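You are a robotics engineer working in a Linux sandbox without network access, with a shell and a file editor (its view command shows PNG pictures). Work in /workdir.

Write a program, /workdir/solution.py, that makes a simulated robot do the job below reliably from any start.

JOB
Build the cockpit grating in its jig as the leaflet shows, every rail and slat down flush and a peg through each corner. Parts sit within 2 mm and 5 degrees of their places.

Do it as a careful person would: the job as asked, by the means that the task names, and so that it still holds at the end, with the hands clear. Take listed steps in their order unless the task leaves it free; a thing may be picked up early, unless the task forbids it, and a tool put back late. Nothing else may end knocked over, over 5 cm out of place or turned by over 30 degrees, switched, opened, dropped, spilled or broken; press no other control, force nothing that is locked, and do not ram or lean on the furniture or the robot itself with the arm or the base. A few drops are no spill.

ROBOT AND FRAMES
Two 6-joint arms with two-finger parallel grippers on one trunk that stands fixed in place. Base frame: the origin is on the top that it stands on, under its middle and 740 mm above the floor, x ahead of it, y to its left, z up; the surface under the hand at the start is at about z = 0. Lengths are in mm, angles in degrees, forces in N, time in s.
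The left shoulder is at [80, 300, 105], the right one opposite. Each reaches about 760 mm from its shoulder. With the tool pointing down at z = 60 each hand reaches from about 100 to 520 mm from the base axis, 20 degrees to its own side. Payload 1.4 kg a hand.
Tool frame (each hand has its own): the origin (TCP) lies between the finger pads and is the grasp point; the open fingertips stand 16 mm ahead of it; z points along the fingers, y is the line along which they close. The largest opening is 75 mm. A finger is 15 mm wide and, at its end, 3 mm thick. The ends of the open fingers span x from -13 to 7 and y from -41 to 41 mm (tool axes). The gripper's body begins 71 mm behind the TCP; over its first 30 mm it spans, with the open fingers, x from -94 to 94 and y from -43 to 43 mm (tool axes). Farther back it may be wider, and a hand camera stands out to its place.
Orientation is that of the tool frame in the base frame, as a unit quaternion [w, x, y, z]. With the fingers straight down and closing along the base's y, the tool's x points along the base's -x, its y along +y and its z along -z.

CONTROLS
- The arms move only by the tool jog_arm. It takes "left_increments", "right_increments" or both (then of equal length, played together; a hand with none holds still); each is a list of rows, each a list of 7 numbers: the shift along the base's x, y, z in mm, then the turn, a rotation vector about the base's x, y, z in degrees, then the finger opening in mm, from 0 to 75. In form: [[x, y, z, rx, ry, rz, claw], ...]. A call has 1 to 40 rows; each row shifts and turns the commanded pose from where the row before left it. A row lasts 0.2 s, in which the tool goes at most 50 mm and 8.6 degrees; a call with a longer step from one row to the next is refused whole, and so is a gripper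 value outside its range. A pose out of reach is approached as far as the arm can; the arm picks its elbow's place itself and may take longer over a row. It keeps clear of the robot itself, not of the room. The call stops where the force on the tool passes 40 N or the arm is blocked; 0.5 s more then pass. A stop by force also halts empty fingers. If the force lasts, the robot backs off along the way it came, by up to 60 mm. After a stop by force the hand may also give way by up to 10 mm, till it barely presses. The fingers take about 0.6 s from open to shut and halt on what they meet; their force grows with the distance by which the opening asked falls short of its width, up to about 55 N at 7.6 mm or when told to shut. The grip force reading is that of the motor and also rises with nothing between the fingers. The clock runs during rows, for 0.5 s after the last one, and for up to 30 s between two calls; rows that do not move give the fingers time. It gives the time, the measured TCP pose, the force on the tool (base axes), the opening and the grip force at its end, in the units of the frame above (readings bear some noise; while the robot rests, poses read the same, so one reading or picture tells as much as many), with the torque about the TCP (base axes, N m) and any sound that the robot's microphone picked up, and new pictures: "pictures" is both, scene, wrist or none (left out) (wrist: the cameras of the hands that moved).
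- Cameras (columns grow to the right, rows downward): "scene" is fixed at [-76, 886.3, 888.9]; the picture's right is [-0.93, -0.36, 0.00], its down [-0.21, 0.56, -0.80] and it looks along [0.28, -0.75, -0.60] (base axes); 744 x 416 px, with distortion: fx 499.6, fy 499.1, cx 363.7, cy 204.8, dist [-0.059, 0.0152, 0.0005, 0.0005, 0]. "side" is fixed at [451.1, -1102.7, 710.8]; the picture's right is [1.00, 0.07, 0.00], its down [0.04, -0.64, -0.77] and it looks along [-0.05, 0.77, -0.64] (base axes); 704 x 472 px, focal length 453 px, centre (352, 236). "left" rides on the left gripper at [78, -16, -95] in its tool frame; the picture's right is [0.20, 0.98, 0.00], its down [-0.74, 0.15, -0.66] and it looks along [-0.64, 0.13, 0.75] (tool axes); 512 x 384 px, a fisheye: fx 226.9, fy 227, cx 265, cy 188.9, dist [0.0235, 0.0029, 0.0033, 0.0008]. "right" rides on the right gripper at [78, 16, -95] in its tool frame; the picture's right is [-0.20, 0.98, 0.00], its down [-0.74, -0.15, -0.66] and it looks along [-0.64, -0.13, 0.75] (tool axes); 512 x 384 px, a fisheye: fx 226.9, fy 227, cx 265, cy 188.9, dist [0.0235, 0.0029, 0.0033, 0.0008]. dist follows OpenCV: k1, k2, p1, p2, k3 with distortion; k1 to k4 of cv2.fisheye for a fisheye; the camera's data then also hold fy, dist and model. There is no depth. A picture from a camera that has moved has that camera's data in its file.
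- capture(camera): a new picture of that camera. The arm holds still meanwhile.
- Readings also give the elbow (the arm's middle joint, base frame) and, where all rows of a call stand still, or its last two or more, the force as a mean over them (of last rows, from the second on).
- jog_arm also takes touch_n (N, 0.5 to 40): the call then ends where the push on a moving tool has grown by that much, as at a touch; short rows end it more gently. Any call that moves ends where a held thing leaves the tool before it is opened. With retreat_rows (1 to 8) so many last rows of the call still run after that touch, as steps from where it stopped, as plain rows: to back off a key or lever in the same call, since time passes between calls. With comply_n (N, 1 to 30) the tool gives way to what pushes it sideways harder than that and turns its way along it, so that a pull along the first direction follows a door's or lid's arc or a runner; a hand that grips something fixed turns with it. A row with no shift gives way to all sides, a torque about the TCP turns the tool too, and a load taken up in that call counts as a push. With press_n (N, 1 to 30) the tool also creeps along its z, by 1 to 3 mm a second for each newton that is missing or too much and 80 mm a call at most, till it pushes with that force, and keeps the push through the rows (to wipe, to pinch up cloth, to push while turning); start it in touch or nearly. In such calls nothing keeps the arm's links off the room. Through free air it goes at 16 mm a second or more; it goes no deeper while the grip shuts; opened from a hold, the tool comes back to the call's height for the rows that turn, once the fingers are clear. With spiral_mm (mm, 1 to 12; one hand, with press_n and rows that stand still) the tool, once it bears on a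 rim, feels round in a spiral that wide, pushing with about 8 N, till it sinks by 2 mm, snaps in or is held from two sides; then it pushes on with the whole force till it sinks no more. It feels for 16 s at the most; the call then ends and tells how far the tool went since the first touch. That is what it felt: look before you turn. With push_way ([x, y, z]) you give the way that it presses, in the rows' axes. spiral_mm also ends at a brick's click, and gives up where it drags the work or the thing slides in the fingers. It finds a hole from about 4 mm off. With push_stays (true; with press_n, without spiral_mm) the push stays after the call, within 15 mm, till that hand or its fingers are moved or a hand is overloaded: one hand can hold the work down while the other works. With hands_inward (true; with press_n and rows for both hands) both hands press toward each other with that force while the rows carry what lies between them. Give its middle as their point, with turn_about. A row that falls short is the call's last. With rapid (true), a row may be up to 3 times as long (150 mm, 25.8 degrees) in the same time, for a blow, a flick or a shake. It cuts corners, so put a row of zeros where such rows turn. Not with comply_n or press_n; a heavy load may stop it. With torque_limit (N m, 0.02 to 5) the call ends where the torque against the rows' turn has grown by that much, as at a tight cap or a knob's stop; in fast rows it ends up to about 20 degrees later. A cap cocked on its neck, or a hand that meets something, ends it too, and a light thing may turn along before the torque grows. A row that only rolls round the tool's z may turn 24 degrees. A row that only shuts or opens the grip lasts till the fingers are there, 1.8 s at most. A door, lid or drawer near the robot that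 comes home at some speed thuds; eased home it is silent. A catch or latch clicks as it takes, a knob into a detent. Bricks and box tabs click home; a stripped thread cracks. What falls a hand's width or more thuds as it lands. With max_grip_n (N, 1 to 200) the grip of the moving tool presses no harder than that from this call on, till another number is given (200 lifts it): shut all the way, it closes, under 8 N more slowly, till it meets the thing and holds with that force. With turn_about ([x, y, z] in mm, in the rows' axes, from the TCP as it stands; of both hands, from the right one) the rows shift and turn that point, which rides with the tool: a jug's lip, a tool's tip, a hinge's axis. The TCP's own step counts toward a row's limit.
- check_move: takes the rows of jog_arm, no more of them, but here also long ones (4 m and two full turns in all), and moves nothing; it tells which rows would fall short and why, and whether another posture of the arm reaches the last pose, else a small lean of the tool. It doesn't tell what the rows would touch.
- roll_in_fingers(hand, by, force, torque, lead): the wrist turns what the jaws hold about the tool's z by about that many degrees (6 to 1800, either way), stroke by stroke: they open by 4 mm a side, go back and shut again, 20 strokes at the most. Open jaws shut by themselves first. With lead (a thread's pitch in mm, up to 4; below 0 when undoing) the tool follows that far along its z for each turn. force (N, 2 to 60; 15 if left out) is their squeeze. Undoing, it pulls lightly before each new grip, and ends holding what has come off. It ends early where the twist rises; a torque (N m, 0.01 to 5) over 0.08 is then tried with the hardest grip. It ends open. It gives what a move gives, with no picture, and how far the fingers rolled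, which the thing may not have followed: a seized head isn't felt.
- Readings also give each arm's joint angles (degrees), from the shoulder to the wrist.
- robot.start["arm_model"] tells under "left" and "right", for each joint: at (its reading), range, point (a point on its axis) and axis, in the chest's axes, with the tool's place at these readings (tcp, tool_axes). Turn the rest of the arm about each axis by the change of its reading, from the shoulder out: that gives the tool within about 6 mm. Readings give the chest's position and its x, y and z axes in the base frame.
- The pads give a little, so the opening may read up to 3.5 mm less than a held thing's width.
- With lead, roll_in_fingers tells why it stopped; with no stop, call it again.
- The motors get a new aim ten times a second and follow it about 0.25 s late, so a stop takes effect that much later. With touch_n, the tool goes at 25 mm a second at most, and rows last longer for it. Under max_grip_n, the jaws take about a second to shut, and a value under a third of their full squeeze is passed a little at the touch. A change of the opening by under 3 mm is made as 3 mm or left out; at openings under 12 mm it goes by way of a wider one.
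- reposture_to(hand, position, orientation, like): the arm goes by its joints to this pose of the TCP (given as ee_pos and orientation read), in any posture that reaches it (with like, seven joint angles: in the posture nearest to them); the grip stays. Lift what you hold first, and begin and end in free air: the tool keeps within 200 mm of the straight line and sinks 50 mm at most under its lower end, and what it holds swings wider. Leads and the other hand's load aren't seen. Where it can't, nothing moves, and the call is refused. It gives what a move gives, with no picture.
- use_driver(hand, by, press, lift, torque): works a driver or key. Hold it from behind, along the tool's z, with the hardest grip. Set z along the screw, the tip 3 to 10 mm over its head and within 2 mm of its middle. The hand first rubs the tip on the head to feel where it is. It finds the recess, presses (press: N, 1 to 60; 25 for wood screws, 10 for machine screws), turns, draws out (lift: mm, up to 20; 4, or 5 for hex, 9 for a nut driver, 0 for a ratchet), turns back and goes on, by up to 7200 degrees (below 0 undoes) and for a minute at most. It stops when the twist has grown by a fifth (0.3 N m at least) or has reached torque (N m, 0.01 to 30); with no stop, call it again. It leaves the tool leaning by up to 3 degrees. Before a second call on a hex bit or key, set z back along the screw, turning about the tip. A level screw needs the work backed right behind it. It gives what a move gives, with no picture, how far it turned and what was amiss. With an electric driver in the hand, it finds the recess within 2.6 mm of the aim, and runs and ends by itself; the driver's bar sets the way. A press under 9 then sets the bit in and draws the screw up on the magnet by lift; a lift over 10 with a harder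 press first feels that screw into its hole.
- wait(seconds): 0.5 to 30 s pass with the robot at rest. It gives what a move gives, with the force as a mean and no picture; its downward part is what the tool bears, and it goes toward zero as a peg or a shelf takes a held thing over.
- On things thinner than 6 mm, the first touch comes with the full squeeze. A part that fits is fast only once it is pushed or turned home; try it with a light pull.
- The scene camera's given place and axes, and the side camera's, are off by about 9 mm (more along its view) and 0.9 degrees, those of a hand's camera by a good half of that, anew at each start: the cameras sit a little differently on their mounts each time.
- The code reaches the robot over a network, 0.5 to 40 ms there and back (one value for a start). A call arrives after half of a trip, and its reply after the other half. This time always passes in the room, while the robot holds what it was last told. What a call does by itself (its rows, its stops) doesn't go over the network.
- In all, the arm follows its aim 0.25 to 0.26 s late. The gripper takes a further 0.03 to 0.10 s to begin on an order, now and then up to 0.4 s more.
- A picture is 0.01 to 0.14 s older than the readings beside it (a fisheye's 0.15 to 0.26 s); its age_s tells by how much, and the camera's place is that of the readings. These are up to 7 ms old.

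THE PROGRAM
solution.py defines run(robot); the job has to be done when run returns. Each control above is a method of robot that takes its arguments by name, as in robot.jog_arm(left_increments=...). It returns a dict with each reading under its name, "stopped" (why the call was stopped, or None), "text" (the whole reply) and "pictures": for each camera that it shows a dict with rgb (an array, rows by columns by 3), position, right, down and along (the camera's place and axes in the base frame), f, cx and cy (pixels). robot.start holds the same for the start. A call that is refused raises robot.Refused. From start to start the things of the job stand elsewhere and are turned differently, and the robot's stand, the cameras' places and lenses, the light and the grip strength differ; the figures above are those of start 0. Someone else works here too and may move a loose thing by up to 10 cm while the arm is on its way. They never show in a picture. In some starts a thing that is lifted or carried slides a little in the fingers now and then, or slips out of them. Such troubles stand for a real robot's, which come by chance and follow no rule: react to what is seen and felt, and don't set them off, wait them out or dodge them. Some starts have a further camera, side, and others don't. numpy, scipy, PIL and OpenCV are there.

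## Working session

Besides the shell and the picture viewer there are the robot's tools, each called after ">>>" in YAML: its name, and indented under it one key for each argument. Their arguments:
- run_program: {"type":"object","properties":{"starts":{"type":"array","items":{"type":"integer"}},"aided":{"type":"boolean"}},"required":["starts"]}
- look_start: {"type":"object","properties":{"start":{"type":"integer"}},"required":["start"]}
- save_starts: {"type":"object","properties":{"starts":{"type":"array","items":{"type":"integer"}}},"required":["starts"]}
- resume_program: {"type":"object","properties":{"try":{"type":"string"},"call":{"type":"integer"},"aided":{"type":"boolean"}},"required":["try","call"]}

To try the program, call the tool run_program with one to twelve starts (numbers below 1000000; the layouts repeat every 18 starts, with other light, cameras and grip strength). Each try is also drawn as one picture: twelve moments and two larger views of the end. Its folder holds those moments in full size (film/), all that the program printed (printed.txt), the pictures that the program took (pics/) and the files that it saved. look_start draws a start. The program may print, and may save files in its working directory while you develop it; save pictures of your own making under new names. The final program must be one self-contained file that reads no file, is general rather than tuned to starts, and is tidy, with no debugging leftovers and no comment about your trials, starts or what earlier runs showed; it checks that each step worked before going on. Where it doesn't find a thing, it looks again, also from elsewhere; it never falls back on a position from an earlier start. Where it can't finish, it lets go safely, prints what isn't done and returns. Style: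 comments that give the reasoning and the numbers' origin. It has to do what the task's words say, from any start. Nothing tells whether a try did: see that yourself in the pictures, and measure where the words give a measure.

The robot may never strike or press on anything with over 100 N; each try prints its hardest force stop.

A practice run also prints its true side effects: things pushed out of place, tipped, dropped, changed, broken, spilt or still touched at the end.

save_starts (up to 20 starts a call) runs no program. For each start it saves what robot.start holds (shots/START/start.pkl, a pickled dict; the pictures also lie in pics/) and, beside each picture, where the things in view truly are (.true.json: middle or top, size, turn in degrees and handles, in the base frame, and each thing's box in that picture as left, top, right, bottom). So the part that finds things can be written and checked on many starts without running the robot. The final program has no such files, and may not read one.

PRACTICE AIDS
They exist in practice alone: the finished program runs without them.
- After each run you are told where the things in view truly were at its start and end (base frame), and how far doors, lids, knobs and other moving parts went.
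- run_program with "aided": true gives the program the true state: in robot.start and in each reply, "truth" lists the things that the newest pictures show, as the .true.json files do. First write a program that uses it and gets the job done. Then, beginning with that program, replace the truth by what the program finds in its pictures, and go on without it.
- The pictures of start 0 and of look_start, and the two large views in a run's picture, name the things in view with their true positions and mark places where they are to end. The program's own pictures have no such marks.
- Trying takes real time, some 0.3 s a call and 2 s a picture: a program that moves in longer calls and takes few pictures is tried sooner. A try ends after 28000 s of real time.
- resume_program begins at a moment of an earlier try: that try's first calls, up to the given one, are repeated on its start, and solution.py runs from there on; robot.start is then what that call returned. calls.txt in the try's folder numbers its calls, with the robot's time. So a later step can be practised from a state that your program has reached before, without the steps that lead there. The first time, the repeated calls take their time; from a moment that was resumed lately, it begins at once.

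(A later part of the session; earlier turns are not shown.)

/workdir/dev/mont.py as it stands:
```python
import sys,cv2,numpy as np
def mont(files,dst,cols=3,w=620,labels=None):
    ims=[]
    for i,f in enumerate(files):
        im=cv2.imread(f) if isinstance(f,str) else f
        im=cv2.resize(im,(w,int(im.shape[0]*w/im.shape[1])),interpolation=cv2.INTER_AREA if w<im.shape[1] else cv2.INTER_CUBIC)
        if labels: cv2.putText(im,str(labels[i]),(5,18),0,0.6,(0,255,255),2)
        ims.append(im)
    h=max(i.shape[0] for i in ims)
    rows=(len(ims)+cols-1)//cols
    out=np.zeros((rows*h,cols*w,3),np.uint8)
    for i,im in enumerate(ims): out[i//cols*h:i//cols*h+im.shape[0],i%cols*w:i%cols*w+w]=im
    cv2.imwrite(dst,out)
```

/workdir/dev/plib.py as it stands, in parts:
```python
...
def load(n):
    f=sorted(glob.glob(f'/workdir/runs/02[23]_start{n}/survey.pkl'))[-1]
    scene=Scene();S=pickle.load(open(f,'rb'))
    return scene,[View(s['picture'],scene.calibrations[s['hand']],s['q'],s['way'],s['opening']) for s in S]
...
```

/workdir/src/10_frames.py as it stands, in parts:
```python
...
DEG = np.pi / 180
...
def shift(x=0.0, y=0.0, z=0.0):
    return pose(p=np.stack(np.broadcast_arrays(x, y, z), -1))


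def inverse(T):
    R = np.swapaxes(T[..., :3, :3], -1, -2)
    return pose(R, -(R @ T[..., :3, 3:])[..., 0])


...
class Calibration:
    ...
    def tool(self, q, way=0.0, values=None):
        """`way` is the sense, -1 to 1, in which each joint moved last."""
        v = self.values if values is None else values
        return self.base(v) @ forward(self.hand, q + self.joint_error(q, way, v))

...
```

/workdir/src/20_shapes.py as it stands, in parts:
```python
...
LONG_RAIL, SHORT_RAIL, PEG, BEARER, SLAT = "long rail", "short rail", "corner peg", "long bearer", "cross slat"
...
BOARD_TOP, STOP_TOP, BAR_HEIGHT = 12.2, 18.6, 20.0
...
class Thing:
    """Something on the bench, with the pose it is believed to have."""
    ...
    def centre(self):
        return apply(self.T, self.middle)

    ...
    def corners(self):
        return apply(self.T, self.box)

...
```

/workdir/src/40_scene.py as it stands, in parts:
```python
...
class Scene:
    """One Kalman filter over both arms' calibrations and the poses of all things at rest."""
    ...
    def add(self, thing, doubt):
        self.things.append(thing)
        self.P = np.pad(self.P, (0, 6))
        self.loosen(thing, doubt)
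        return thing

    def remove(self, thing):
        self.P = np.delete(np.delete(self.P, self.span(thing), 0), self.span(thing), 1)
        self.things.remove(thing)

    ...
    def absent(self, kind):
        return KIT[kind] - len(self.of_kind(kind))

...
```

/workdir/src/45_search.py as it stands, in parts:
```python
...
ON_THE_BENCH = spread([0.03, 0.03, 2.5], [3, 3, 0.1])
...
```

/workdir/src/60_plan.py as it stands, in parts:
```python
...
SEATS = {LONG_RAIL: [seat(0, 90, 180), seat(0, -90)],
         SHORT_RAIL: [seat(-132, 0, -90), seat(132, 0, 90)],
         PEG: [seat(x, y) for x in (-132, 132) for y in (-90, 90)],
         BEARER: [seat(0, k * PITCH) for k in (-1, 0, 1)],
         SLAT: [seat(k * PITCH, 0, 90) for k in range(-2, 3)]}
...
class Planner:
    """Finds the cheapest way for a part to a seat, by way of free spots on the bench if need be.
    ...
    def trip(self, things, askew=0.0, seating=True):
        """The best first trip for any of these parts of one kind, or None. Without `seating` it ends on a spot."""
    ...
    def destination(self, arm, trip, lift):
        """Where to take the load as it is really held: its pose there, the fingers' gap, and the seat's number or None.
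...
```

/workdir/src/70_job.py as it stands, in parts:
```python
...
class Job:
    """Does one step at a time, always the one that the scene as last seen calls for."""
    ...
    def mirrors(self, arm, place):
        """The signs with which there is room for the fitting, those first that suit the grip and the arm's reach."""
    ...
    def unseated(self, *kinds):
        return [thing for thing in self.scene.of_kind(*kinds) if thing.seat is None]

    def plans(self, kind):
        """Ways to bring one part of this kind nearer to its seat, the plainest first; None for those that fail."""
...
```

```bash
cd /workdir && cat src/40_scene.py && sed -n 1,271p src/45_search.py
```

```text
# ---------------------------------------------------------------- what is believed about the bench

class Load:
    """A part in a hand: its pose in the frame of the hand's camera, and that pose's covariance."""

    def __init__(self, thing, mount, hold, width):
        self.thing, self.grasp, self.width = thing, inverse(mount) @ hold, width
        # A long rail weighs 1.3 N, by how far it pulls the arm down.
        self.weight = 6.8e-6 * np.prod(thing.shape.hi - thing.shape.lo)
        self.doubt = np.diag(spread(1.0, 0.8) ** 2)
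        # Between flat pads it can pivot, and slide two ways.
        moves = [inverse(mount) @ motion(twist, TIP) @ hold for twist in np.diag(spread([0, 7, 0], [6, 0, 3]))]
        slides = np.array([twist_between(self.grasp, T, apply(self.grasp, thing.middle)) for T in moves])
        self.slide = slides.T @ slides

    def enter(self, view, doubt):
        """Put the part where the view should show it, and give this covariance in the base's axes."""
        self.thing.T = view.T @ self.grasp
        turn = np.kron(np.eye(2), view.T[:3, :3])
        return turn @ doubt @ turn.T

    def learn(self, view, covariance):
        turn = np.kron(np.eye(2), view.T[:3, :3])
        self.grasp, self.doubt = inverse(view.T) @ self.thing.T, turn.T @ covariance @ turn

    def follow_slide(self, view, things):
        """Take it that the part has slid in the fingers if that explains the picture clearly better."""
        def fit(doubt, tries):
            covariance = block_diag(1e-12 * np.eye(6), self.enter(view, doubt))
            return view.best_fit([self.thing], covariance, [*things, self.thing], [self.thing], tries)

        self.doubt = self.doubt + np.diag(spread(0.1, 0.1) ** 2)
        still = fit(self.doubt, 1)
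        if not still or still.agreement(self.thing)[0] < 0.7:
            slid = fit(self.doubt + self.slide, 6)
            if slid and slid.agreement(self.thing)[0] > 0.6 and slid.support > 1.5 * max(still.support if still else 0, 0) + 4:
                self.learn(view, 4 * slid.covariance[6:, 6:])


class Scene:
    """One Kalman filter over both arms' calibrations and the poses of all things at rest."""
    # What the calibration leaves unexplained in a camera's pose, anew in each picture.
    JITTER = spread(0.12, 0.4)

    def __init__(self):
        self.calibrations = {hand: Calibration(hand) for hand in HANDS}
        self.things, self.bench = [], None
        self.P = np.diag(np.tile(Calibration.SPREAD, len(HANDS)) ** 2)

    def span(self, item):
        """Where a hand's or a thing's unknowns stand in the state."""
        size = len(Calibration.SPREAD)
        if item in HANDS:
            return np.arange(size) + size * HANDS.index(item)
        return np.arange(6) + size * len(HANDS) + 6 * self.things.index(item)

    def add(self, thing, doubt):
        self.things.append(thing)
        self.P = np.pad(self.P, (0, 6))
        self.loosen(thing, doubt)
        return thing

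    def remove(self, thing):
        self.P = np.delete(np.delete(self.P, self.span(thing), 0), self.span(thing), 1)
        self.things.remove(thing)

    def loosen(self, thing, doubt):
        """Allow that the thing has moved by about this much."""
        self.P[self.span(thing), self.span(thing)] += doubt ** 2

    def tie(self, thing, anchor, doubt):
        """Take it that the thing is where it is believed to be, relative to another, within this much."""
        ride = np.eye(len(self.P))
        lever = np.block([[np.eye(3), np.zeros((3, 3))], [np.cross(np.eye(3), thing.centre - anchor.centre).T, np.eye(3)]])
        ride[self.span(thing)] = lever @ ride[self.span(anchor)]
        self.P = ride @ self.P @ ride.T
        self.loosen(thing, doubt)

    def of_kind(self, *kinds):
        return [thing for thing in self.things if thing.kind in kinds]

    @property
    def jig(self):
        return next(iter(self.of_kind(JIG)), None)

    def on_jig(self, thing):
        """Whether some of a thing lies within the jig's outline and above its board."""
        x, y, z = apply(inverse(self.jig.T) @ thing.T, thing.shape.skin()).T
        half = self.jig.shape.hi - 8
        return bool(((abs(x) < half[0]) & (abs(y) < half[1]) & (z > BOARD_TOP)).any())

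    def absent(self, kind):
        return KIT[kind] - len(self.of_kind(kind))

    def step(self, change):
        for hand, calibration in self.calibrations.items():
            calibration.values += change[self.span(hand)]
        for thing in self.things:
            thing.T = motion(change[self.span(thing)], thing.centre) @ thing.T

    def measure(self, H, miss, noise):
        """The plain Kalman update for H @ state = miss."""
        gain = np.linalg.solve(H @ self.P @ H.T + np.diag(noise ** 2), H @ self.P).T
        self.step(gain @ miss)
        self.P -= gain @ H @ self.P
        self.P = (self.P + self.P.T) / 2

    def learn_mount(self, hand, lens, tips, opening):
        """The fingertips' pixels tie the camera to the fingers."""
        calibration = self.calibrations[hand]
        points = (FINGER_APEX + [0, opening / 2, 0]) * [[1, -1, 1], [1, 1, 1]]

        def pixels(values):
            return lens.project(apply(inverse(calibration.mount(values)), points)).ravel()

        H = np.zeros((4, len(self.P)))
        steps = Calibration.SPREAD * 1e-3
        H[:, self.span(hand)] = np.array([pixels(calibration.values + step) - pixels(calibration.values)
                                          for step in np.diag(steps)]).T / steps
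        self.measure(H, tips.ravel() - pixels(calibration.values), np.full(4, 0.7))

    def slopes(self, view, targets):
        """How the twists of the view's camera and of the targets follow from the state."""
        H = np.zeros((6 + 6 * len(targets), len(self.P)))
        H[:6, self.span(view.calibration.hand)] = view.calibration.camera_slopes(view.q, view.way)
        for k, thing in enumerate(targets):
            H[np.arange(6) + 6 * k + 6, self.span(thing)] = 1
        return H

    def place_roughly(self, view, thing, T, noise):
        """Learn that the view, with its pose as it stands, shows the thing about at T."""
        H = self.slopes(view, [thing])
        carried = np.r_[H[:3], H[3:6] + np.cross(H[:3].T, thing.centre - view.eye).T]
        self.measure(H[6:] - carried, twist_between(thing.T, T, thing.centre), noise)

    def observe(self, view, load=None, tries=1, slack=1.0):
        """Fit a view, the load of its hand included, and learn from it if it bears the belief out."""
        view.reset()
        # The test for a slide takes the camera's pose as given.
        if load and slack == 1:
            load.follow_slide(view, self.things)
        targets = [thing for thing in self.things if view.sight_of(thing) > 0.02]
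        riders = [load.thing] if load else []
        H = self.slopes(view, targets)
        prior = H @ self.P @ H.T
        prior[:6, :6] += np.diag((slack * self.JITTER) ** 2)
        n, joint = len(prior), prior
        if load:
            joint = block_diag(prior, load.enter(view, load.doubt))
        before = [thing.T for thing in targets]
        view.edges = view.best_fit(targets + riders, joint, self.things + riders, riders, tries) if len(joint) > 6 else None
        for thing, T in zip(targets, before):
            thing.T = T
        if view.edges and view.edges.support > 0:
            gain = np.linalg.solve(prior, H @ self.P).T
            self.step(gain @ view.edges.twists[:n])
            self.P -= gain @ (prior - view.edges.covariance[:n, :n]) @ gain.T
            self.P = (self.P + self.P.T) / 2
            if load:
                load.learn(view, view.edges.covariance[n:, n:])
            return True
        return False
# ---------------------------------------------------------------- finding things

class Chart:
    """A grid over all of the bench that the arms can reach."""
    LOW, HIGH = np.array([-250.0, -1150]), np.array([1000.0, 1150])

    def __init__(self, cell):
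        self.cell, self.size = cell, tuple(((self.HIGH - self.LOW) / cell).astype(int))

    def xy(self):
        return self.LOW + self.cell * np.moveaxis(np.indices(self.size), 0, -1)

    def index(self, points):
        cells = np.nan_to_num((points[..., :2] - self.LOW) / self.cell + 0.5).astype(int)
        return cells[..., 0].clip(0, self.size[0] - 1), cells[..., 1].clip(0, self.size[1] - 1)

    def fill(self, image, points, value):
        """Set the cells under the convex hull of these points."""
        corners = ((points[:, :2] - self.LOW) / self.cell * 16)[:, ::-1].round().astype(np.int32)
        return cv2.fillConvexPoly(image, cv2.convexHull(corners), float(value), shift=4)

    def outline(self, points):
        return self.fill(np.zeros(self.size, np.uint8), points, 1) > 0

    def grow(self, image, by):
        size = 2 * round(by / self.cell) + 1
        disc = cv2.getStructuringElement(cv2.MORPH_ELLIPSE, (size, size))
        return cv2.dilate(image.astype(np.float32), disc).astype(image.dtype)

    def paint(self, views, stuff, heights, screens=()):
        """For each cell how much it looks like this stuff at all of these heights; 0.5 where unseen.

        What stands upright covers its cell at each height, whereas its slanted image beside the cell
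        doesn't. Near views from above count most. Screens are tall things that hide the bench.
        """
        total, weights = np.zeros(self.size), np.zeros(self.size)
        for view in views:
            near = np.nonzero(np.hypot(*np.moveaxis(self.xy - view.eye[:2], -1, 0)) < 1.9 * view.eye[2])
            value, weight = 1.0, 1.0
            for z in heights:
                points = np.c_[self.xy[near], np.full(len(near[0]), z)]
                pixels = view.project(points)
                value = np.minimum(value, look_up(view.stuff[stuff], pixels) / 255)
                weight = weight * ramp(view.margin(pixels), 2, 6)
            distance = np.linalg.norm(points - view.eye, axis=1)
            if screens:
                weight *= cast(screens, view.eye, (points - view.eye) / distance[:, None])[2] < 0
            weight *= (view.eye[2] / distance) ** 3 * (350 / distance) ** 2
            total[near] += weight * value
            weights[near] += weight
        return (total + 0.5e-3) / (weights + 1e-3)

    def match(self, layers, centres, template, angles):
        """Lay a template on each centre at each angle; the best score (0 to 1) of each, and its pose.

        A template's rows are x, y, layer and weight, which is negative where the layer is to be empty.
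        """
        cells = np.flatnonzero(centres)
        weights = (template[:, 3] / np.abs(template[:, 3]).sum()).astype(np.float32)
        flat = np.array(layers, np.float32).ravel() - 0.5
        scores = np.zeros((len(angles), len(cells)))
        for row, angle in zip(scores, angles):
            steps = (template[:, :2] @ rot_z(angle)[:2, :2].T / self.cell).round()
            offsets = (steps @ [self.size[1], 1] + template[:, 2] * centres.size).astype(int)
            row += 0.5 + flat.take(cells[:, None] + offsets, mode="clip") @ weights
        places = np.c_[self.xy.reshape(-1, 2)[cells], 0 * cells]
        return scores.max(0), pose(rot_z(angles[scores.argmax(0)]), places)


def group(xs, ys, weight, layer=0):
    """Rows of a template that share this weight."""
    points = np.array(list(itertools.product(xs, ys)), float)
    return np.c_[points, np.tile([layer, weight / len(points)], (len(points), 1))]


def oblong(length, width, gap):
    """The template of an oblong whose edges are tested `gap` inside and outside."""
    x, y, both = length / 2, width / 2, np.array([-1, 1])
    along, across = np.linspace(gap - x, x - gap, 14), np.linspace(gap - y, y - gap, 3)
    return np.concatenate([group(along, across, 0.3), group(along, both * (y + gap), -0.3),
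                           *(group(both * (x + k * gap), across, -np.sign(k) * 0.1) for k in (-2.5, -1, 1, 2.5))])


def disc(radius):
    ring = Dowel.ring(np.arange(8) * np.pi / 4)[:, :2]
    return np.concatenate([np.c_[ring * radius * share, np.tile([0, weight], (8, 1))]
                           for share, weight in ((0, 0.5), (0.45, 1), (1.7, -1.2))])


def sight_jig(view):
    """How well one view shows the jig's board, and where it seems to lie."""
    chart = Chart(8.0)
    board = chart.paint([view], IS_PALE, [BOARD_TOP])
    centres = cv2.blur(board, (15, 15)) > 0.6
    if not centres.any():
        return 0.0, None
    scores, poses = chart.match([board], centres, oblong(*2 * SHAPES[JIG].hi[:2], 16), np.arange(-90, 90, 3) * DEG)
    return scores.max(), poses[scores.argmax()]


def align_jig(view, T):
    """Tilt and shift the jig till its board covers the pale pixels, by breeding from the best draws.

    An uncalibrated camera is some degrees off, too far for the edges to be told from their neighbours'.
    """
    v, u = (k * 5 for k in np.nonzero(view.free[::5, ::5] > 3))
    rays = view.rays(np.c_[u, v])

    def inside(poses, rays):
        """How far within the board's outline each ray meets its plane."""
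        eye, rays = apply(inverse(poses), view.eye)[..., None, :], rays @ poses[..., :3, :3]
        at = eye + rays * (BOARD_TOP - eye[..., 2:]) / np.minimum(rays[..., 2:], -1e-3)
        return (SHAPES[JIG].hi[:2] - np.abs(at[..., :2])).min(-1)

    near = np.abs(inside(T, rays)) < 60
    pale = view.stuff[IS_PALE][v[near], u[near]] / 255 - 0.4
    rng = np.random.default_rng(0)
    scale = spread(5, [20, 20, 25])
    mean, covariance = np.zeros(6), np.diag(scale ** 2)
    for _ in range(14):
        draws = rng.multivariate_normal(mean, covariance, 300)
        poses = T @ pose(rot_x(draws[:, 0]) @ rot_y(draws[:, 1]) @ rot_z(draws[:, 2]), draws[:, 3:])
        best = np.argsort(((draws / scale) ** 2).sum(1) - ramp(inside(poses, rays[near]), -5, 5) @ pale)[:45]
        covariance = (draws[best] - mean).T @ (draws[best] - mean) / len(best)
        mean = draws[best].mean(0)
    return poses[best[0]]


ON_THE_BENCH = spread([0.03, 0.03, 2.5], [3, 3, 0.1])
# The pictures bear out 0.7 to 1 of the edges of a thing that is there, and up to 0.45 of one that isn't.
SURE = 0.55


def calibrate_on_jig(scene, views):
    """Find the jig and, from it, both arms' errors."""
    sightings = [sight_jig(view) for view in views]
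    for k in np.argsort([-score for score, _ in sightings]):
        view, (score, T) = views[k], sightings[k]
        if score < 0.72:
            break
        T = align_jig(view, T)
        trial = Thing(JIG, T)
        if confirm(scene, [view], trial, spread(1.5, [4, 4, 10])) < 0.5:
            continue
        if not scene.jig:
            scene.add(Thing(JIG, pose(rot_z(heading(T)), T[:3, 3] * [1, 1, 0])), ON_THE_BENCH * [1, 1, 10, 30, 30, 1])
        jig = scene.jig
        seen = inverse(view.T) @ trial.T @ pose(rot_z(np.pi * (trial.T[:3, 0] @ jig.T[:3, 0] < 0)))
        for _ in range(2):
            view.reset()
            scene.place_roughly(view, jig, view.T @ seen, spread(2.0, 8.0))
        scene.observe(view, tries=2)


def confirm(scene, views, thing, doubt):
    """Fit a supposed thing to the views that show it best; the share of its edges that they bear out."""
    covariance, matched, count = np.diag(doubt ** 2), 0.0, 0
    others = [other for other in scene.things if other.kind != JIG or thing.kind != JIG]
    for view in sorted(views, key=lambda view: -view.sight_of(thing))[:3]:
        T = view.T
        edges = view.best_fit([thing], block_diag(np.diag(spread(0.1, 0.7) ** 2), covariance), [*others, thing])
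        view.T = T
        if edges:
            covariance = edges.covariance[6:, 6:]
            share, n = edges.agreement(thing)
            matched, count = matched + share * n, count + n
    return matched / (count + 5)


def find_leaflet(scene, views):
    """The card leans back, so its template has a row of points on each of several levels."""
    chart, levels = Chart(8.0), np.array([12, 60, 110, 160])
    ground = np.maximum(chart.paint(views, IS_BENCH, [0]), chart.grow(chart.outline(scene.jig.corners), 8))
    layers = [chart.paint(views, IS_PAPER, [z]) for z in levels] + [ground]
    half, back = SHAPES[LEAFLET].hi[1], levels * LEAFLET_LEAN[0, 2] / LEAFLET_LEAN[2, 2]
    along, beside = np.linspace(15 - half, half - 15, 12), np.array([-20 - half, 20 + half])
    template = np.concatenate([group([x], ys, weight, k) for k, x in enumerate(back)
                               for ys, weight in ((along, 1), (beside, -0.7))]
                              + [group([-12], along, 1, len(levels)), group([12], along, -1, len(levels))])
    centres = (layers[0] > 0.5) & chart.grow(layers[-1] > 0.6, 30)
    if centres.any():
        scores, poses = chart.match(layers, centres, template, np.arange(0, 360, 3) * DEG)
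        if scores.max() > 0.66:
            # The template is least sure of the card's place along its length.
            trials = [Thing(LEAFLET, poses[scores.argmax()] @ shift(y=y) @ LEAFLET_LEAN) for y in (0, 20, -20)]
            shares = [confirm(scene, views, trial, spread([0.3, 0.3, 2], [8, 10, 1])) for trial in trials]
            scene.add(trials[np.argmax(shares)], spread(0.4, [3, 3, 1]))


def find_bench(scene, views):
    """The outline of the blue patch round the jig. The benches next to it hold wooden things too."""
    chart = Chart(8.0)
    blue = (chart.paint(views, IS_BENCH, [0], scene.of_kind(LEAFLET)) > 0.7) | chart.outline(scene.jig.corners)
    blue = ~chart.grow(~blue, 8)
    _, labels, stats, _ = cv2.connectedComponentsWithStats(blue.astype(np.uint8))
    largest = labels == 1 + stats[1:, cv2.CC_STAT_AREA].argmax()
    scene.bench = cv2.convexHull(chart.xy[largest].astype(np.float32))[:, 0]


def hole_is_dark(views, rack, x):
    """An empty hole shows under half of the brightness of the wood beside it, a peg in it more."""
    points, trial = apply(rack.T, np.array([[x, 0, 20], [x - 14, 0, 20], [x + 14, 0, 20]])), Thing(PEG, rack.T @ shift(x))
    ratios, weights = [0.0], [0.05]
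    for view in views:
        hole, *beside = look_up(view.rgb[..., 1], view.project(points)).astype(float)
        ratios.append(min(1, hole / max(*beside, 1)))
        weights.append(view.sight_of(trial) ** 3 * (view.margin(view.project(points)).min() > 3))
    return np.average(ratios, weights=weights) < 0.55


def find_parts(scene, views, fallen=False):
    """Look for the things of the kit that are absent, in what the known ones leave unexplained.

    Any scrap of wood passes for a lying peg, so these are sought only when one may have `fallen`.
    Returns the places where something wooden seems to be that couldn't be made out.
    """
    chart, screens, unclear = Chart(2.5), scene.of_kind(LEAFLET), []
    board, bench = chart.outline(scene.jig.corners), chart.outline(scene.bench)
    stops = np.any([chart.outline(apply(scene.jig.T, box_corners(lo, hi)))
                    for lo, hi in zip(SHAPES[JIG].los[1:], SHAPES[JIG].his[1:])], axis=0)

    def candidates(kinds, heights, least):
        """Score, kind, size, place and the resting poses of that size, for all that matches a template."""
        layer = np.where(board, chart.paint(views, IS_TEAK, np.add(heights, BOARD_TOP)),
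                         chart.paint(views, IS_WOOD, heights, screens))
        known = chart.grow(np.any([stops, ~bench] + [chart.outline(thing.corners) for thing in scene.things
                                                     if thing.kind != JIG], axis=0), 3)
        layer[known] = np.minimum(layer[known], 0.4)
        centres = (layer > 0.55) & ~known
        for kind in kinds if centres.any() else ():
            rests = resting_poses(kind)[:1] if max(heights) > BAR_HEIGHT else resting_poses(kind)[kind == PEG:]
            sizes = [tuple(np.ptp(Thing(kind, T).corners, axis=0)[:2].round()) for T in rests]
            for size in set(sizes):
                template = oblong(*size, 4.0 if size[1] > 15 else 3.0) if size[0] > size[1] else disc(size[0] / 2)
                scores, poses = chart.match([layer], centres, template, np.arange(0, 180, 2.5) * DEG)
                poses[:, 2, 3] = BOARD_TOP * board[centres]
                options = [T for T, own in zip(rests, sizes) if own == size]
                yield from ((score, kind, size, T, options) for score, T in zip(scores, poses) if score > least)

    def search(kinds, heights, least, doubt):
        kinds = [kind for kind in kinds if scene.absent(kind)]
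        found = sorted(candidates(kinds, heights, least), key=lambda entry: -entry[0]) if kinds else []
        while found:
            # All kinds and postures that explain this patch about as well are rivals for it.
            best, kind, _, T, options = found[0]
            patch, rivals = chart.grow(chart.outline(Thing(kind, T @ options[0]).corners), 5), {}
            here = [patch[chart.index(entry[3][:3, 3])] for entry in found]
            for score, kind, size, T, options in itertools.compress(found, here):
                if score > best - 0.05:
                    rivals.setdefault((kind, size), [Thing(kind, T @ rest) for rest in options])
            trials = sum(rivals.values(), [])
            shares = [confirm(scene, views, trial, doubt) + 0.04 * (trial.T[2, 2] > 0.9) for trial in trials]
            winner, sure = trials[np.argmax(shares)], max(shares) > SURE
            if sure:
                scene.add(winner, ON_THE_BENCH)
            else:
                unclear.append(winner.centre)
            found = [entry for entry, inside in zip(found, here)
                     if scene.absent(entry[1]) and not (inside and (sure or entry[1:3] in rivals))]

    search((*BARS, RACK), (5, 15), 0.75, ON_THE_BENCH)
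    for rack, x in itertools.product(scene.of_kind(RACK), RACK_HOLES):
        peg = Thing(PEG, rack.T @ shift(x, 0, RACK_FLOOR))
        if scene.absent(PEG) and all(other.distance(peg.centre[None]) > 3 for other in scene.of_kind(PEG)):
            if not hole_is_dark(views, rack, x):
                scene.add(peg, ON_THE_BENCH)
    search([PEG], (7, 17, 27), 0.68, 2 * ON_THE_BENCH)
    if fallen:
        search([PEG], (6,), 0.75, ON_THE_BENCH * [1, 1, 4, 1, 1, 1])
    return [place for place in unclear if min(thing.distance(place[None]) for thing in scene.things) > 5]
```

```bash
cd /workdir && cat dev/lib.py && head -20 dev/t18.py && cat > dev/t46.py <<'EOF'
"""planner-only loop"""
exec(open('/workdir/dev/lib.py').read())
import types
def world(n):
    th,bench=pickle.load(open(f'/workdir/dev/world_{n}.pkl','rb'));s=Scene();s.bench=bench
    for k,T in th: s.add(Thing(k,T),ON_THE_BENCH)
    if n==7 and s.absent(PEG): s.add(Thing(PEG,shift(746,-411)),ON_THE_BENCH)
    return s
def nm(t): return ''.join(w[0] for w in t.kind.split())+'(%d,%d)'%tuple(t.centre[:2])
class FakeArm:
    def __init__(s,scene,hand,trip):
        s.hand,s.calibration=hand,scene.calibrations[hand];s.hold=inverse(trip.turn@trip.grip) if 0 else inverse(trip.grip)
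        s.load=types.SimpleNamespace(thing=trip.thing,width=trip.width);s.q=s.calibration.joints(trip.thing.T@trip.turn@trip.grip)
    def joints(s,T): return s.calibration.joints(T)
def play(n,s=None,verbose=True):
    s=s or world(n);j=Job.__new__(Job);j.scene=s;j.planner=p=Planner(s);log=[];t0=time.time();trips=0
    for step in range(70):
        kind=next(filter(p.open_seats,SEATS),None)
        if not kind: break
        if not j.unseated(kind): log.append('ABSENT '+kind);break
        k,plan=next(((k,x) for k,x in enumerate(j.plans(kind)) if x),(None,None))
        if plan is None: log.append('STUCK '+' '.join(map(nm,j.unseated(kind))));break
        if isinstance(plan,Push):
            log.append('push '+nm(plan.thing)+'%d'%max(np.arccos(-(plan.thing.T@plan.tools)[:,2,2])/DEG));plan.thing.T=plan.end;continue
        trips+=1;t=plan.thing;name=nm(t);tool=t.T@plan.turn@plan.grip;s.remove(t);a=FakeArm(s,plan.hand,plan);c=p.destination(a,plan,2 if plan.seats else 8)
        tilt=np.arccos(-tool[2,2])/DEG;note=('t%d'%tilt if tilt>42 else '')+('ask%d'%abs(np.arcsin(tool[2,1])/DEG) if abs(tool[2,1])>.05 else '')
        if not c: log.append('NODEST '+name);s.add(t,ON_THE_BENCH);p.failures.append((plan.hand,tool));continue
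        t.T=c.place.copy();s.add(t,ON_THE_BENCH)
        if c.seat is None: log.append(name+plan.hand[0]+note+'>spot')
        else:
            t.seat=c.seat;t.T[2,3]+=BOARD_TOP-t.corners[:,2].min();s.remove(t)
            a.opening=a.load.width;m=Job.mirrors(j,a,t.T);s.add(t,ON_THE_BENCH)
            st=np.arccos(-(t.T@plan.grip)[2,2])/DEG
            if note or len(m)<1 or st>35: log.append(name+plan.hand[0]+note+'>S%d m%d'%(st,len(m)))
    print(n,'trips',trips,'%ds'%(time.time()-t0),' | '.join(log),flush=True)
if __name__=='__main__':
    for n in map(int,sys.argv[1:]): play(n)
EOF
sleep 240; cat /tmp/t17.txt | cut -c1-260
```

```text
import sys,glob,pickle,json,time
sys.path.insert(0,'/workdir/dev')
for _f in sorted(glob.glob('/workdir/src/*.py')): exec(compile(open(_f).read(),_f,'exec'))
np.set_printoptions(precision=2,suppress=True,linewidth=200)
from mont import mont
def overlay(view,m,s=2):
    im=cv2.resize(view.rgb[:,:,::-1],None,fx=s,fy=s,interpolation=cv2.INTER_CUBIC)
    if m is not None:
        for (u,v),w,e in zip(m.uv,m.weight,m.telling):
            cv2.circle(im,(int((u+.5)*s*8-4),int((v+.5)*s*8-4)),8,(0,255,0) if w>.3 else (0,0,255) if e else (255,0,0),-1,cv2.LINE_AA,3)
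    return im
exec(open('/workdir/dev/lib.py').read())
def world(n):
    th,b=pickle.load(open(f'/workdir/dev/world_{n}.pkl','rb'));s=Scene();s.bench=b
    for k,T in th: s.add(Thing(k,T),spread(.1,.3))
    return s
if __name__=='__main__':
  for n in map(int,sys.argv[1:]):
    s=world(n)
    if n==7: s.add(Thing(PEG,shift(740,-413)),spread(1,1))
    pl=Planner(s);t0=time.time();out=[]
    for kind in SEATS:
        while True:
            loose=[t for t in s.of_kind(kind) if t.seat is None]
            if not loose: break
            tr=pl.choose(loose)
            for ang in (12,22):
                if not tr: tr=pl.choose(loose,ang*DEG);out.append(f'[{ang}]')
            if not tr: out.append(f'STUCK {kind} '+str([(t.centre[:2].round().tolist(),round(heading(t.T)/DEG)) for t in loose]));break
            g=GRIPS[kind];room=Room(s,tr.thing)
            tools=(tr.places[:,None]@g.turns@tr.grip)
Traceback (most recent call last):
  File "/workdir/dev/t17.py", line 3, in <module>
    scene,views=booted(n);t=time.time();LOG.clear()
                                        ^^^
NameError: name 'LOG' is not defined
```

```bash
cd /workdir && cat dev/plib.py; sed -n 1,359p src/30_vision.py
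```

```text
exec(open('/workdir/dev/lib.py').read())
import layouts
def load(n):
    f=sorted(glob.glob(f'/workdir/runs/02[23]_start{n}/survey.pkl'))[-1]
    scene=Scene();S=pickle.load(open(f,'rb'))
    return scene,[View(s['picture'],scene.calibrations[s['hand']],s['q'],s['way'],s['opening']) for s in S]
def boot(scene,views):
    for h in HANDS:
        own=[v for v in views if v.calibration.hand==h and v.opening>70];c=scene.calibrations[h]
        tips=find_fingertips([v.rgb for v in own],own[0].lens,c.mount(),own[0].opening)
        if tips is not None: scene.learn_mount(h,own[0].lens,tips,own[0].opening)
        else: print('NO TIPS',h)
    views[:]=[v for v in views if v.opening<70]
    for v in views: v.reset()
    t=time.time();calibrate_on_jig(scene,views);jig,=scene.of_kind(JIG)
    for v in sorted(views,key=lambda v:-v.sight_of(jig)): scene.observe(v,tries=2)
    for v in views: v.reset()
    print('jig',jig.T[:2,3],round(heading(jig.T)/DEG,1),['%.2f'%v.edges.agreement(jig)[0] for v in views if v.edges and v.edges.agreement(jig)[1]>50],round(time.time()-t))
    return jig
def compare(scene,n):
    T=layouts.truth(n);left=[t for t in scene.things if t.kind in (*BARS,PEG)];ds=[]
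    for t in T:
        c=[k for k in left if k.kind==t['name'] and np.linalg.norm(k.centre-t['centre'])<30]
        if not c: print('  MISSING',t['name'],t['centre'],t['yaw']);continue
        k=min(c,key=lambda k:np.linalg.norm(k.centre-t['centre']));left.remove(k);ds.append(k.centre-t['centre'])
        per=360 if 'rail' in k.kind else 180
        d=(heading(k.T)/DEG-t['yaw']+per/2)%per-per/2
        if k.T[2,2]<.9 or k.kind!=PEG and abs(d)>3: print('  WRONG',t['name'],t['centre'],t['yaw'],round(d),k.T[2,2].round(2))
    for k in left: print('  EXTRA',k.kind,k.centre)

def booted(n):
    scene,views=load(n);P,c,T=pickle.load(open(f'/workdir/dev/boot_{n}.pkl','rb'))
    scene.P=P;scene.things=[Thing(JIG,T)]
    for h in HANDS: scene.calibrations[h].values=c[h]
    views=[v for v in views if v.opening<70]
    for v in views: v.reset()
    return scene,views
# ---------------------------------------------------------------- fitting shapes to pictures

IS_BENCH, IS_WOOD, IS_TEAK, IS_PALE, IS_PAPER = range(5)


class Lens:
    """A hand camera's fisheye."""

    def __init__(self, picture):
        self.focal = np.array([picture["f"], picture.get("fy", picture["f"])])
        self.centre = np.array([picture["cx"], picture["cy"]])
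        self.series = np.r_[picture["dist"][3::-1], 1]

    def project(self, points):
        r = np.hypot(points[..., 0], points[..., 1]) + 1e-9
        t = np.arctan2(r, points[..., 2])
        return points[..., :2] * (t * np.polyval(self.series, t * t) / r)[..., None] * self.focal + self.centre

    def rays(self, pixels):
        a = (pixels - self.centre) / self.focal
        t = r = np.hypot(a[..., 0], a[..., 1]) + 1e-9
        for _ in range(5):
            t = r / np.polyval(self.series, t * t)
        return np.concatenate([a * (np.sin(t) / r)[..., None], np.cos(t)[..., None]], -1)


def sample(image, pixels):
    pixels = pixels.astype(np.float32)
    return cv2.remap(image, pixels[..., 0], pixels[..., 1], cv2.INTER_LINEAR, borderMode=cv2.BORDER_REPLICATE)


def look_up(image, pixels):
    """As `sample`, for a list of any length."""
    padded = np.pad(pixels, ((0, 1000 - len(pixels) % 1000), (0, 0)))
    return sample(image, padded.reshape(-1, 1000, 2)).ravel()[:len(pixels)]


def tones(rgb):
    """Log brightness and two log colour ratios: steps in them don't depend on light or colour cast."""
    r, g, b = np.moveaxis(np.log(rgb + 8.0), -1, 0)
    return np.stack([(r + g + b) / 3, 1.5 * (r - g), 1.5 * (g - b)], -1)


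def ramp(values, zero, one):
    return np.clip((values - zero) / (one - zero), 0, 1)


def cast(things, eye, rays):
    """For each ray the distance to what it meets, that face's place in the palette and the thing's index."""
    depth = np.where(rays[:, 2] < -1e-6, -eye[2] / np.minimum(rays[:, 2], -1e-6), 1e5)
    colour, owner = np.zeros(len(rays), int), np.full(len(rays), -1)
    for k, thing in enumerate(things):
        R, offset = thing.T[:3, :3], thing.centre - eye
        gap = offset @ offset - thing.radius ** 2
        near = np.flatnonzero(rays @ offset > np.sqrt(gap)) if gap > 0 else np.arange(len(rays))
        if len(near):
            hit, t, normal, material = thing.shape.cast((eye - thing.T[:3, 3]) @ R, rays[near] @ R)
            hit = near[hit]
            # A thing believed to lie a little under the bench's top still covers it.
            front = t < depth[hit] + 8 * (owner[hit] < 0)
            hit, normal = hit[front], normal[front] @ R.T
            side = np.round(np.arctan2(normal[:, 1], normal[:, 0]) / (np.pi / 2)).astype(int) % 4
            face = np.where(normal[:, 2] > 0.4, 0, np.where(normal.any(1), 1 + side, 5))
            depth[hit], colour[hit], owner[hit] = t[front], material[front] * len(SHADES) + face, k
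    return depth, colour, owner


def gripper_mask(lens, mount, opening, size):
    """The pixels that a hand's own fingers and body cover."""
    mask = np.zeros(size, np.uint8)

    def cover(corners):
        corners = np.array(corners, float)
        fine = corners[:, None, None] + (corners[None, :, None] - corners[:, None, None]) * np.linspace(0, 1, 5)[:, None]
        pixels = lens.project(apply(inverse(mount), fine.reshape(-1, 3)))
        cv2.fillConvexPoly(mask, cv2.convexHull(pixels.round().astype(np.int32)), 1)

    for side, k in itertools.product((-1, 1), range(len(FINGER) - 1)):
        cover([(x, side * (opening / 2 + y), z) for z, x0, x1, t in FINGER[k:k + 2] for x in (x0, x1) for y in (0, t)])
    cover(list(itertools.product((2, -100), (-54, 54), (-58, -85))))
    cover(list(itertools.product((-10, -80), (-32, 32), (-85, -260))))
    return cv2.dilate(mask, np.ones((3, 3), np.uint8)) > 0


class Edges:
    """Points on the things' edges and, along each one's normal, the places where a picture matches it."""

    def choose(self, expected, tolerance):
        """Each point's best match near the expected shift: its shift, weight (0 to 1) and error."""
        weight = self.score * np.exp(-0.5 * ((self.shifts - expected[:, None]) / tolerance[:, None]) ** 2)
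        best = np.arange(len(weight)), weight.argmax(1)
        return self.shifts[best], weight[best], self.errors[best]

    def agreement(self, thing):
        """The share of a thing's edges that the picture confirms, and how many there were to see."""
        own = (self.owner == self.things.index(thing)) & self.telling if thing in self.things else np.zeros(0, bool)
        return (float(self.weight[own].mean()), int(own.sum())) if own.any() else (0.0, 0)


class View:
    """A hand camera's picture, the arm's readings with it, and the pose the camera is believed to have."""
    ACROSS = np.arange(-3.75, 4, 0.5)                                  # a profile's pixels across an edge
    WINDOW = np.exp(-0.5 * (np.arange(-3.5, 3.6, 0.5) / 2.2) ** 2)
    BLUR = 2.0                                                         # the cameras' blur, in half pixels
    CLOSE = 1.5                                                        # the reach of the last, finest pass

    def __init__(self, picture, calibration, q, way, opening):
        self.rgb, self.lens = picture["rgb"], Lens(picture)
        self.calibration, self.q, self.way, self.opening = calibration, q, way, opening
        self.palette, self.edges = PALETTE, None
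        self.reset()

    def reset(self):
        """Take the camera's pose, and what its own hand hides, from the calibration as it stands."""
        self.T = self.calibration.camera(self.q, self.way)
        self.hidden = gripper_mask(self.lens, self.calibration.mount(), self.opening, self.rgb.shape[:2])
        v, u = np.indices(self.hidden.shape)
        # The fisheye's picture ends in a circle of about 262 pixels.
        usable = ~self.hidden & (np.hypot(u - self.lens.centre[0], v - self.lens.centre[1]) < 258)
        usable = np.pad(usable[2:-2, 2:-2], 2).astype(np.uint8)
        self.free = cv2.distanceTransform(usable, cv2.DIST_L2, 3)

    def stuff(self):
        """For each pixel how much it looks like bench, any wood, teak, pale wood and paper (0 to 255).

        The fingers are neutral grey, which takes out the colour cast. Against them the two colour
        ratios sum to -0.35 on the bench, 0.5 on pale wood and 1.0 on teak, and pale wood has the
        second above the first by 0.16.
        """
        tone = tones(cv2.GaussianBlur(self.rgb.astype(np.float32), (0, 0), 0.6))
        light, a, b = np.moveaxis(tone, -1, 0)
        grey = np.median(tone[self.hidden & (light > 2.8) & (light < 4.5)], axis=0)
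        warmth, yellow = a + b - grey[1] - grey[2], cv2.blur(b - a - grey[2] + grey[1], (3, 3))
        bench, wood, teak = ramp(warmth, -0.08, -0.22), ramp(warmth, 0.03, 0.42), ramp(warmth, 0.6, 0.85)
        pale = wood * ramp(yellow, 0.05, 0.12) * (1 - teak)
        paper = (1 - bench) * ramp(warmth, 0.35, 0.2) * ramp(light - grey[0], 0.65, 0.95)
        paper = cv2.morphologyEx(paper, cv2.MORPH_CLOSE, np.ones((25, 25), np.uint8))
        return (np.stack([bench, wood, teak, pale, paper]) * 255).astype(np.uint8)

    @property
    def eye(self):
        return self.T[:3, 3]

    def project(self, points):
        return self.lens.project((points - self.eye) @ self.T[:3, :3])

    def rays(self, pixels):
        return self.lens.rays(pixels) @ self.T[:3, :3].T

    def margin(self, pixels):
        """How many pixels these places lie from anything that can't be used."""
        u, v = np.moveaxis(pixels.round().astype(int), -1, 0)
        return self.free[v.clip(0, self.free.shape[0] - 1), u.clip(0, self.free.shape[1] - 1)]

    def sight_of(self, thing):
        """How well the view can show a thing: the share of it in the picture, over its distance squared."""
        points = apply(thing.T, thing.shape.skin())
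        return np.mean((self.margin(self.project(points)) > 3) * 300 ** 2 / ((points - self.eye) ** 2).sum(1))

    def agreement(self, thing):
        return self.edges.agreement(thing) if self.edges else (0.0, 0)

    def lacks(self, thing):
        """Whether a part should be plain to see here, but neither its edges nor its colour are."""
        share, count = self.agreement(thing)
        if share > 0.3 or count < (12 if thing.kind == PEG else 30) or self.sight_of(thing) < 0.6:
            return False
        points = np.random.default_rng(0).uniform(thing.shape.lo, thing.shape.hi, (600, 3))
        pixels = self.project(apply(thing.T, points[thing.shape.distance(points) < -2]))
        pixels = pixels[self.margin(pixels) > 2]
        return look_up(self.stuff[IS_WOOD if thing.kind == PEG else IS_TEAK], pixels).sum() < 0.85 * 255 * len(pixels)

    def visible_edges(self, targets, things):
        found = [[], [], [], []]
        for k, thing in enumerate(targets):
            points, tangents, setback = thing.shape.edges(apply(inverse(thing.T), self.eye))
            R = thing.T[:3, :3]
            for column, part in zip(found, (apply(thing.T, points), tangents @ R.T, setback @ R.T, [k] * len(points))):
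                column.append(part)
        points, tangents, setback, owner = map(np.concatenate, found)
        pixels, distance = self.project(points), np.linalg.norm(points - self.eye, axis=1)
        seen = self.margin(pixels) > 3
        seen[seen] = cast(things, self.eye, unit(points[seen] - self.eye))[0] > distance[seen] - 1 - 9 * (points[seen, 2] < 0)
        slopes = np.stack([self.project(points + 0.01 * e) - pixels for e in np.eye(3)], -1) / 0.01
        along = np.einsum("nij,nj->ni", slopes, tangents)
        # Edges seen end-on say nothing; of the rest one per 2.5 pixels and direction is enough.
        seen &= np.linalg.norm(along, axis=1) * distance > 0.3 * self.lens.focal[0]
        direction = np.round(np.arctan2(along[:, 1], along[:, 0]) / (np.pi / 3)) % 3
        cell = np.where(seen, np.c_[pixels // 2.5, direction].astype(int) @ [3000, 3, 1], -1)
        keep = np.unique(cell, return_index=True)[1]
        keep = keep[seen[keep]]
        e = Edges()
        e.things, e.points, e.owner, e.uv, e.along = list(targets), points[keep], owner[keep], pixels[keep], unit(along[keep])
        e.normal = e.along[:, ::-1] * [-1, 1]
        e.slope = np.einsum("ni,nij->nj", e.normal, slopes[keep])
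        e.setback = (e.slope * setback[keep]).sum(1)
        return e

    def measure(self, e, things, reach):
        """Draw the profile expected across each edge and look for it within `reach` pixels."""
        def line(steps):
            return e.uv[:, None] + e.normal[:, None] * steps[:, None]

        e.reach = reach
        e.colours = cast(things, self.eye, self.rays(line(self.ACROSS).reshape(-1, 2)))[1].reshape(len(e.uv), -1)
        pixels = line(np.arange(-3.75 - reach, 4 + reach, 0.5))
        image = self.rgb.astype(np.float32)
        profile = sum(sample(image, pixels + a * e.along[:, None]) for a in (-1.2, 0, 1.2)) / 3
        e.profile = gaussian_filter1d(profile, 1.0, axis=1, mode="nearest")
        seen = np.diff(tones(e.profile), axis=1)
        steps = np.arange(-reach, reach + 0.1, 0.5)
        usable = self.margin(line(steps)) > 2.5
        e.telling, *dull = self.compare(e, self.palette[e.colours], seen, usable)
        # A side that is seen at a slant or faces a lamp shines. That is less usual, so it counts for less.
        _, *bright = self.compare(e, (self.palette * GLOSS)[e.colours], seen, usable)
        bright[0] *= 0.8 * e.telling[:, None]
        e.score, offset, e.errors = np.where(bright[0] > dull[0], bright, dull)
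        e.shifts = steps[1:-1] + offset - e.setback[:, None]

    def compare(self, e, paint, seen, usable):
        """Which edges are distinct; and at each shift a match's score, its finer offset and its error."""
        if e.reach <= self.CLOSE:
            # Soft shadows bias a match, so once the edge is found each side takes the colour it shows.
            half, skip = len(self.ACROSS) // 2, int(2 * e.reach)
            for side in (1, -1):
                colours = e.colours[:, ::side][:, :half]
                run = np.cumprod(colours == colours[:, :1], axis=1) > 0
                shown = e.profile[:, ::side][:, skip + 1:skip + 3].mean(1, keepdims=True)
                np.copyto(paint[:, ::side][:, :half], shown, where=(run & run[:, 5:6])[..., None])
        drawn = np.diff(tones(gaussian_filter1d(paint, self.BLUR, axis=1, mode="nearest")), axis=1)
        if e.reach > self.CLOSE:
            # Where the colour changes, that is a surer sign than the brightness.
            trust = np.ones((len(drawn), 1, 3))
            trust[:, 0, 0] = 1 - 0.7 * ramp((drawn[..., 1:] ** 2).sum(2) @ self.WINDOW, 0.002, 0.02)
            drawn, seen = drawn * trust, seen * trust

        size = len(self.WINDOW)
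        product = np.einsum("nscu,nuc->ns", sliding_window_view(seen, size, axis=1), drawn * self.WINDOW[:, None])
        seen_power = sliding_window_view((seen * seen).sum(2), size, axis=1) @ self.WINDOW
        drawn_power = ((drawn * drawn).sum(2) @ self.WINDOW + 1e-9)[:, None]
        # 4e-4 is the power that grain alone gives a profile.
        likeness = usable * product / np.sqrt(drawn_power * (seen_power + 4e-4))
        telling = drawn_power[:, 0] > 1e-3
        a, b, c = likeness[:, :-2], likeness[:, 1:-1], likeness[:, 2:]
        peak = (b >= a) & (b > c) & (b > 0.5) & telling[:, None]
        gain = np.maximum(product / drawn_power, 1e-3)[:, 1:-1]
        score = peak * np.clip((b - 0.45) / 0.45, 0, 1) * np.minimum(1, np.minimum(1.7 * gain, 2.5 / gain))
        errors = np.sqrt(0.3 ** 2 + 5e-4 / np.minimum(drawn_power, seen_power[:, 1:-1] + 1e-6))
        return telling, score, peak * 0.25 * (a - c) / np.minimum(a - 2 * b + c, -1e-6), errors

    def learn_colours(self, e, shifts):
        """Fit the palette to the matched profiles, since the faces' shades depend on the light."""
        good = np.flatnonzero(e.weight > 0.3)
        if len(good) < 20:
            return
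        first = np.round((shifts + e.setback + e.reach)[good] * 2).astype(int).clip(0, int(4 * e.reach))
        seen = e.profile[good[:, None], first[:, None] + np.arange(len(self.ACROSS))][:, 2:-2].reshape(-1, 3)
        mix = gaussian_filter1d(np.eye(len(PALETTE), dtype=np.float32)[e.colours[good]], self.BLUR, axis=1, mode="nearest")
        mix = mix[:, 2:-2].reshape(-1, len(PALETTE))
        usual = PALETTE * seen.mean(0) / (mix @ PALETTE).mean(0)
        self.palette = np.maximum(np.linalg.solve(mix.T @ mix + 8 * np.eye(len(usual)), mix.T @ seen + 8 * usual), 5)

    def best_fit(self, targets, covariance, things, riders=(), tries=1):
        """Fit from the believed poses and from others that are likely too, and keep the best."""
        items = [self, *targets]
        before, fits = [item.T for item in items], []
        draws = np.random.default_rng(0).normal(size=(tries, len(covariance))) @ np.linalg.cholesky(covariance).T
        draws[:2] = 0
        for k, start in enumerate(draws):
            edges = self.fit(targets, covariance, things, riders, start, 1.2 if k else 2.5)
            if edges:
                fits.append((edges.support, edges, [item.T for item in items]))
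            for item, T in zip(items, before):
                item.T = T
        _, edges, after = max(fits, key=lambda fit: fit[0], default=(0, None, before))
        for item, T in zip(items, after):
            item.T = T
        return edges

    def fit(self, targets, covariance, things, riders, start, deviations):
        """Move the camera and the targets till their edges match the picture.

        `covariance` is that of the twists of camera and targets, in this order; the edges are
        sought within so many of its deviations at first. Riders move along with the camera.
        Returns the edges, with the twists and their new covariance, or None if nothing is in view.
        """
        def advance(twists):
            middles = [self.eye] + [thing.centre for thing in targets]
            moves = [motion(twist, middle) for twist, middle in zip(twists.reshape(-1, 6), middles)]
            for item, move in zip([self, *targets], moves):
                item.T = (moves[0] @ move if item in riders else move) @ item.T

        prior = np.linalg.inv(covariance)
        total, reach = start.copy(), None
        advance(start)
        while reach != self.CLOSE:
            e = self.visible_edges(targets, things)
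            if len(e.points) < 4:
                return None
            J = np.zeros((len(e.points), len(prior)))
            J[:, :6] = -np.c_[np.cross(e.points - self.eye, e.slope), e.slope]
            for k, thing in enumerate(targets):
                own = e.owner == k
                J[own, 6 * k + 6:6 * k + 12] = np.c_[np.cross(e.points[own] - thing.centre, e.slope[own]), e.slope[own]]
                if thing in riders:
                    J[own, :6] = 0
            if reach is None:
                variance = ((J @ covariance) * J).sum(1)
                counts = np.bincount(e.owner, minlength=len(targets))
                far = np.clip(deviations * np.sqrt(np.bincount(e.owner, variance, len(targets)) / (counts + 1)), 4, 28)
                reach = np.ceil(far.max())
            else:
                reach = max(np.floor(0.6 * reach), 2.5) if reach > 2.5 else self.CLOSE
            self.measure(e, things, reach)
            step, limit = np.zeros(len(prior)), np.minimum(reach, far[e.owner])
            for tolerance in np.geomspace(np.maximum(0.6 * limit, 1), np.maximum(0.15 * limit, 0.8), 7):
                shifts, e.weight, errors = e.choose(J @ step, tolerance)
                # Neighbouring points err alike, so six of them count as one.
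                weights = e.weight / (errors ** 2 + (0.25 * tolerance) ** 2) / 6
                information = (J.T * weights) @ J + prior
                step = np.linalg.solve(information, J.T @ (weights * shifts) - prior @ total)
            total += step
            advance(step)
            if reach > self.CLOSE:
                edges = e
                if reach <= 5:
                    self.learn_colours(e, shifts)
        edges.twists, edges.covariance = total, np.linalg.inv(information)
        edges.support = (edges.weight[edges.telling] - 0.3).sum() - total @ prior @ total / 2
        return edges


def find_fingertips(pictures, lens, mount, opening):
    """The pixels of both fingertips, or None.

    The fingers are dark and stay put in the picture, so the brightest of several
    pictures shows them as two clean wedges.
    """
    bright = np.max([cv2.GaussianBlur(rgb.max(2).astype(np.float32), (0, 0), 0.6) for rgb in pictures], axis=0)
    ahead, aside = np.meshgrid(np.arange(-34, 34, 0.25), np.arange(-30, 30, 0.25), indexing="ij")
    tips = []
    for side in (-1, 1):
        points = (np.array([FINGER_APEX, FINGER_APEX + [0, 1.8, -16]]) + [0, opening / 2, 0]) * [1, side, 1]
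        tip, root = lens.project(apply(inverse(mount), points))
        axis = unit(tip - root)
        pixels = tip + ahead[..., None] * axis + aside[..., None] * axis[::-1] * [-1, 1]
        patch = sample(bright, pixels)
        dark, light = np.percentile(patch[:20], 12), np.percentile(patch[-100:], 30)
        labels = cv2.connectedComponents((patch < (dark + light) / 2).astype(np.uint8))[1]
        if light < 1.4 * dark or not labels[:8].any():
            return None
        wedge = labels == np.bincount(labels[:8][labels[:8] > 0]).argmax()
        end = np.flatnonzero(wedge.any(1))[-1]
        # A fingertip is under 12 pixels wide.
        if not 10 < end < len(wedge) - 8 or wedge[end - 8].sum() > 48:
            return None
        tips.append(pixels[end - 8:end - 3][wedge[end - 8:end - 3]].mean(0) + 1.5 * axis)
    return np.array(tips)
```

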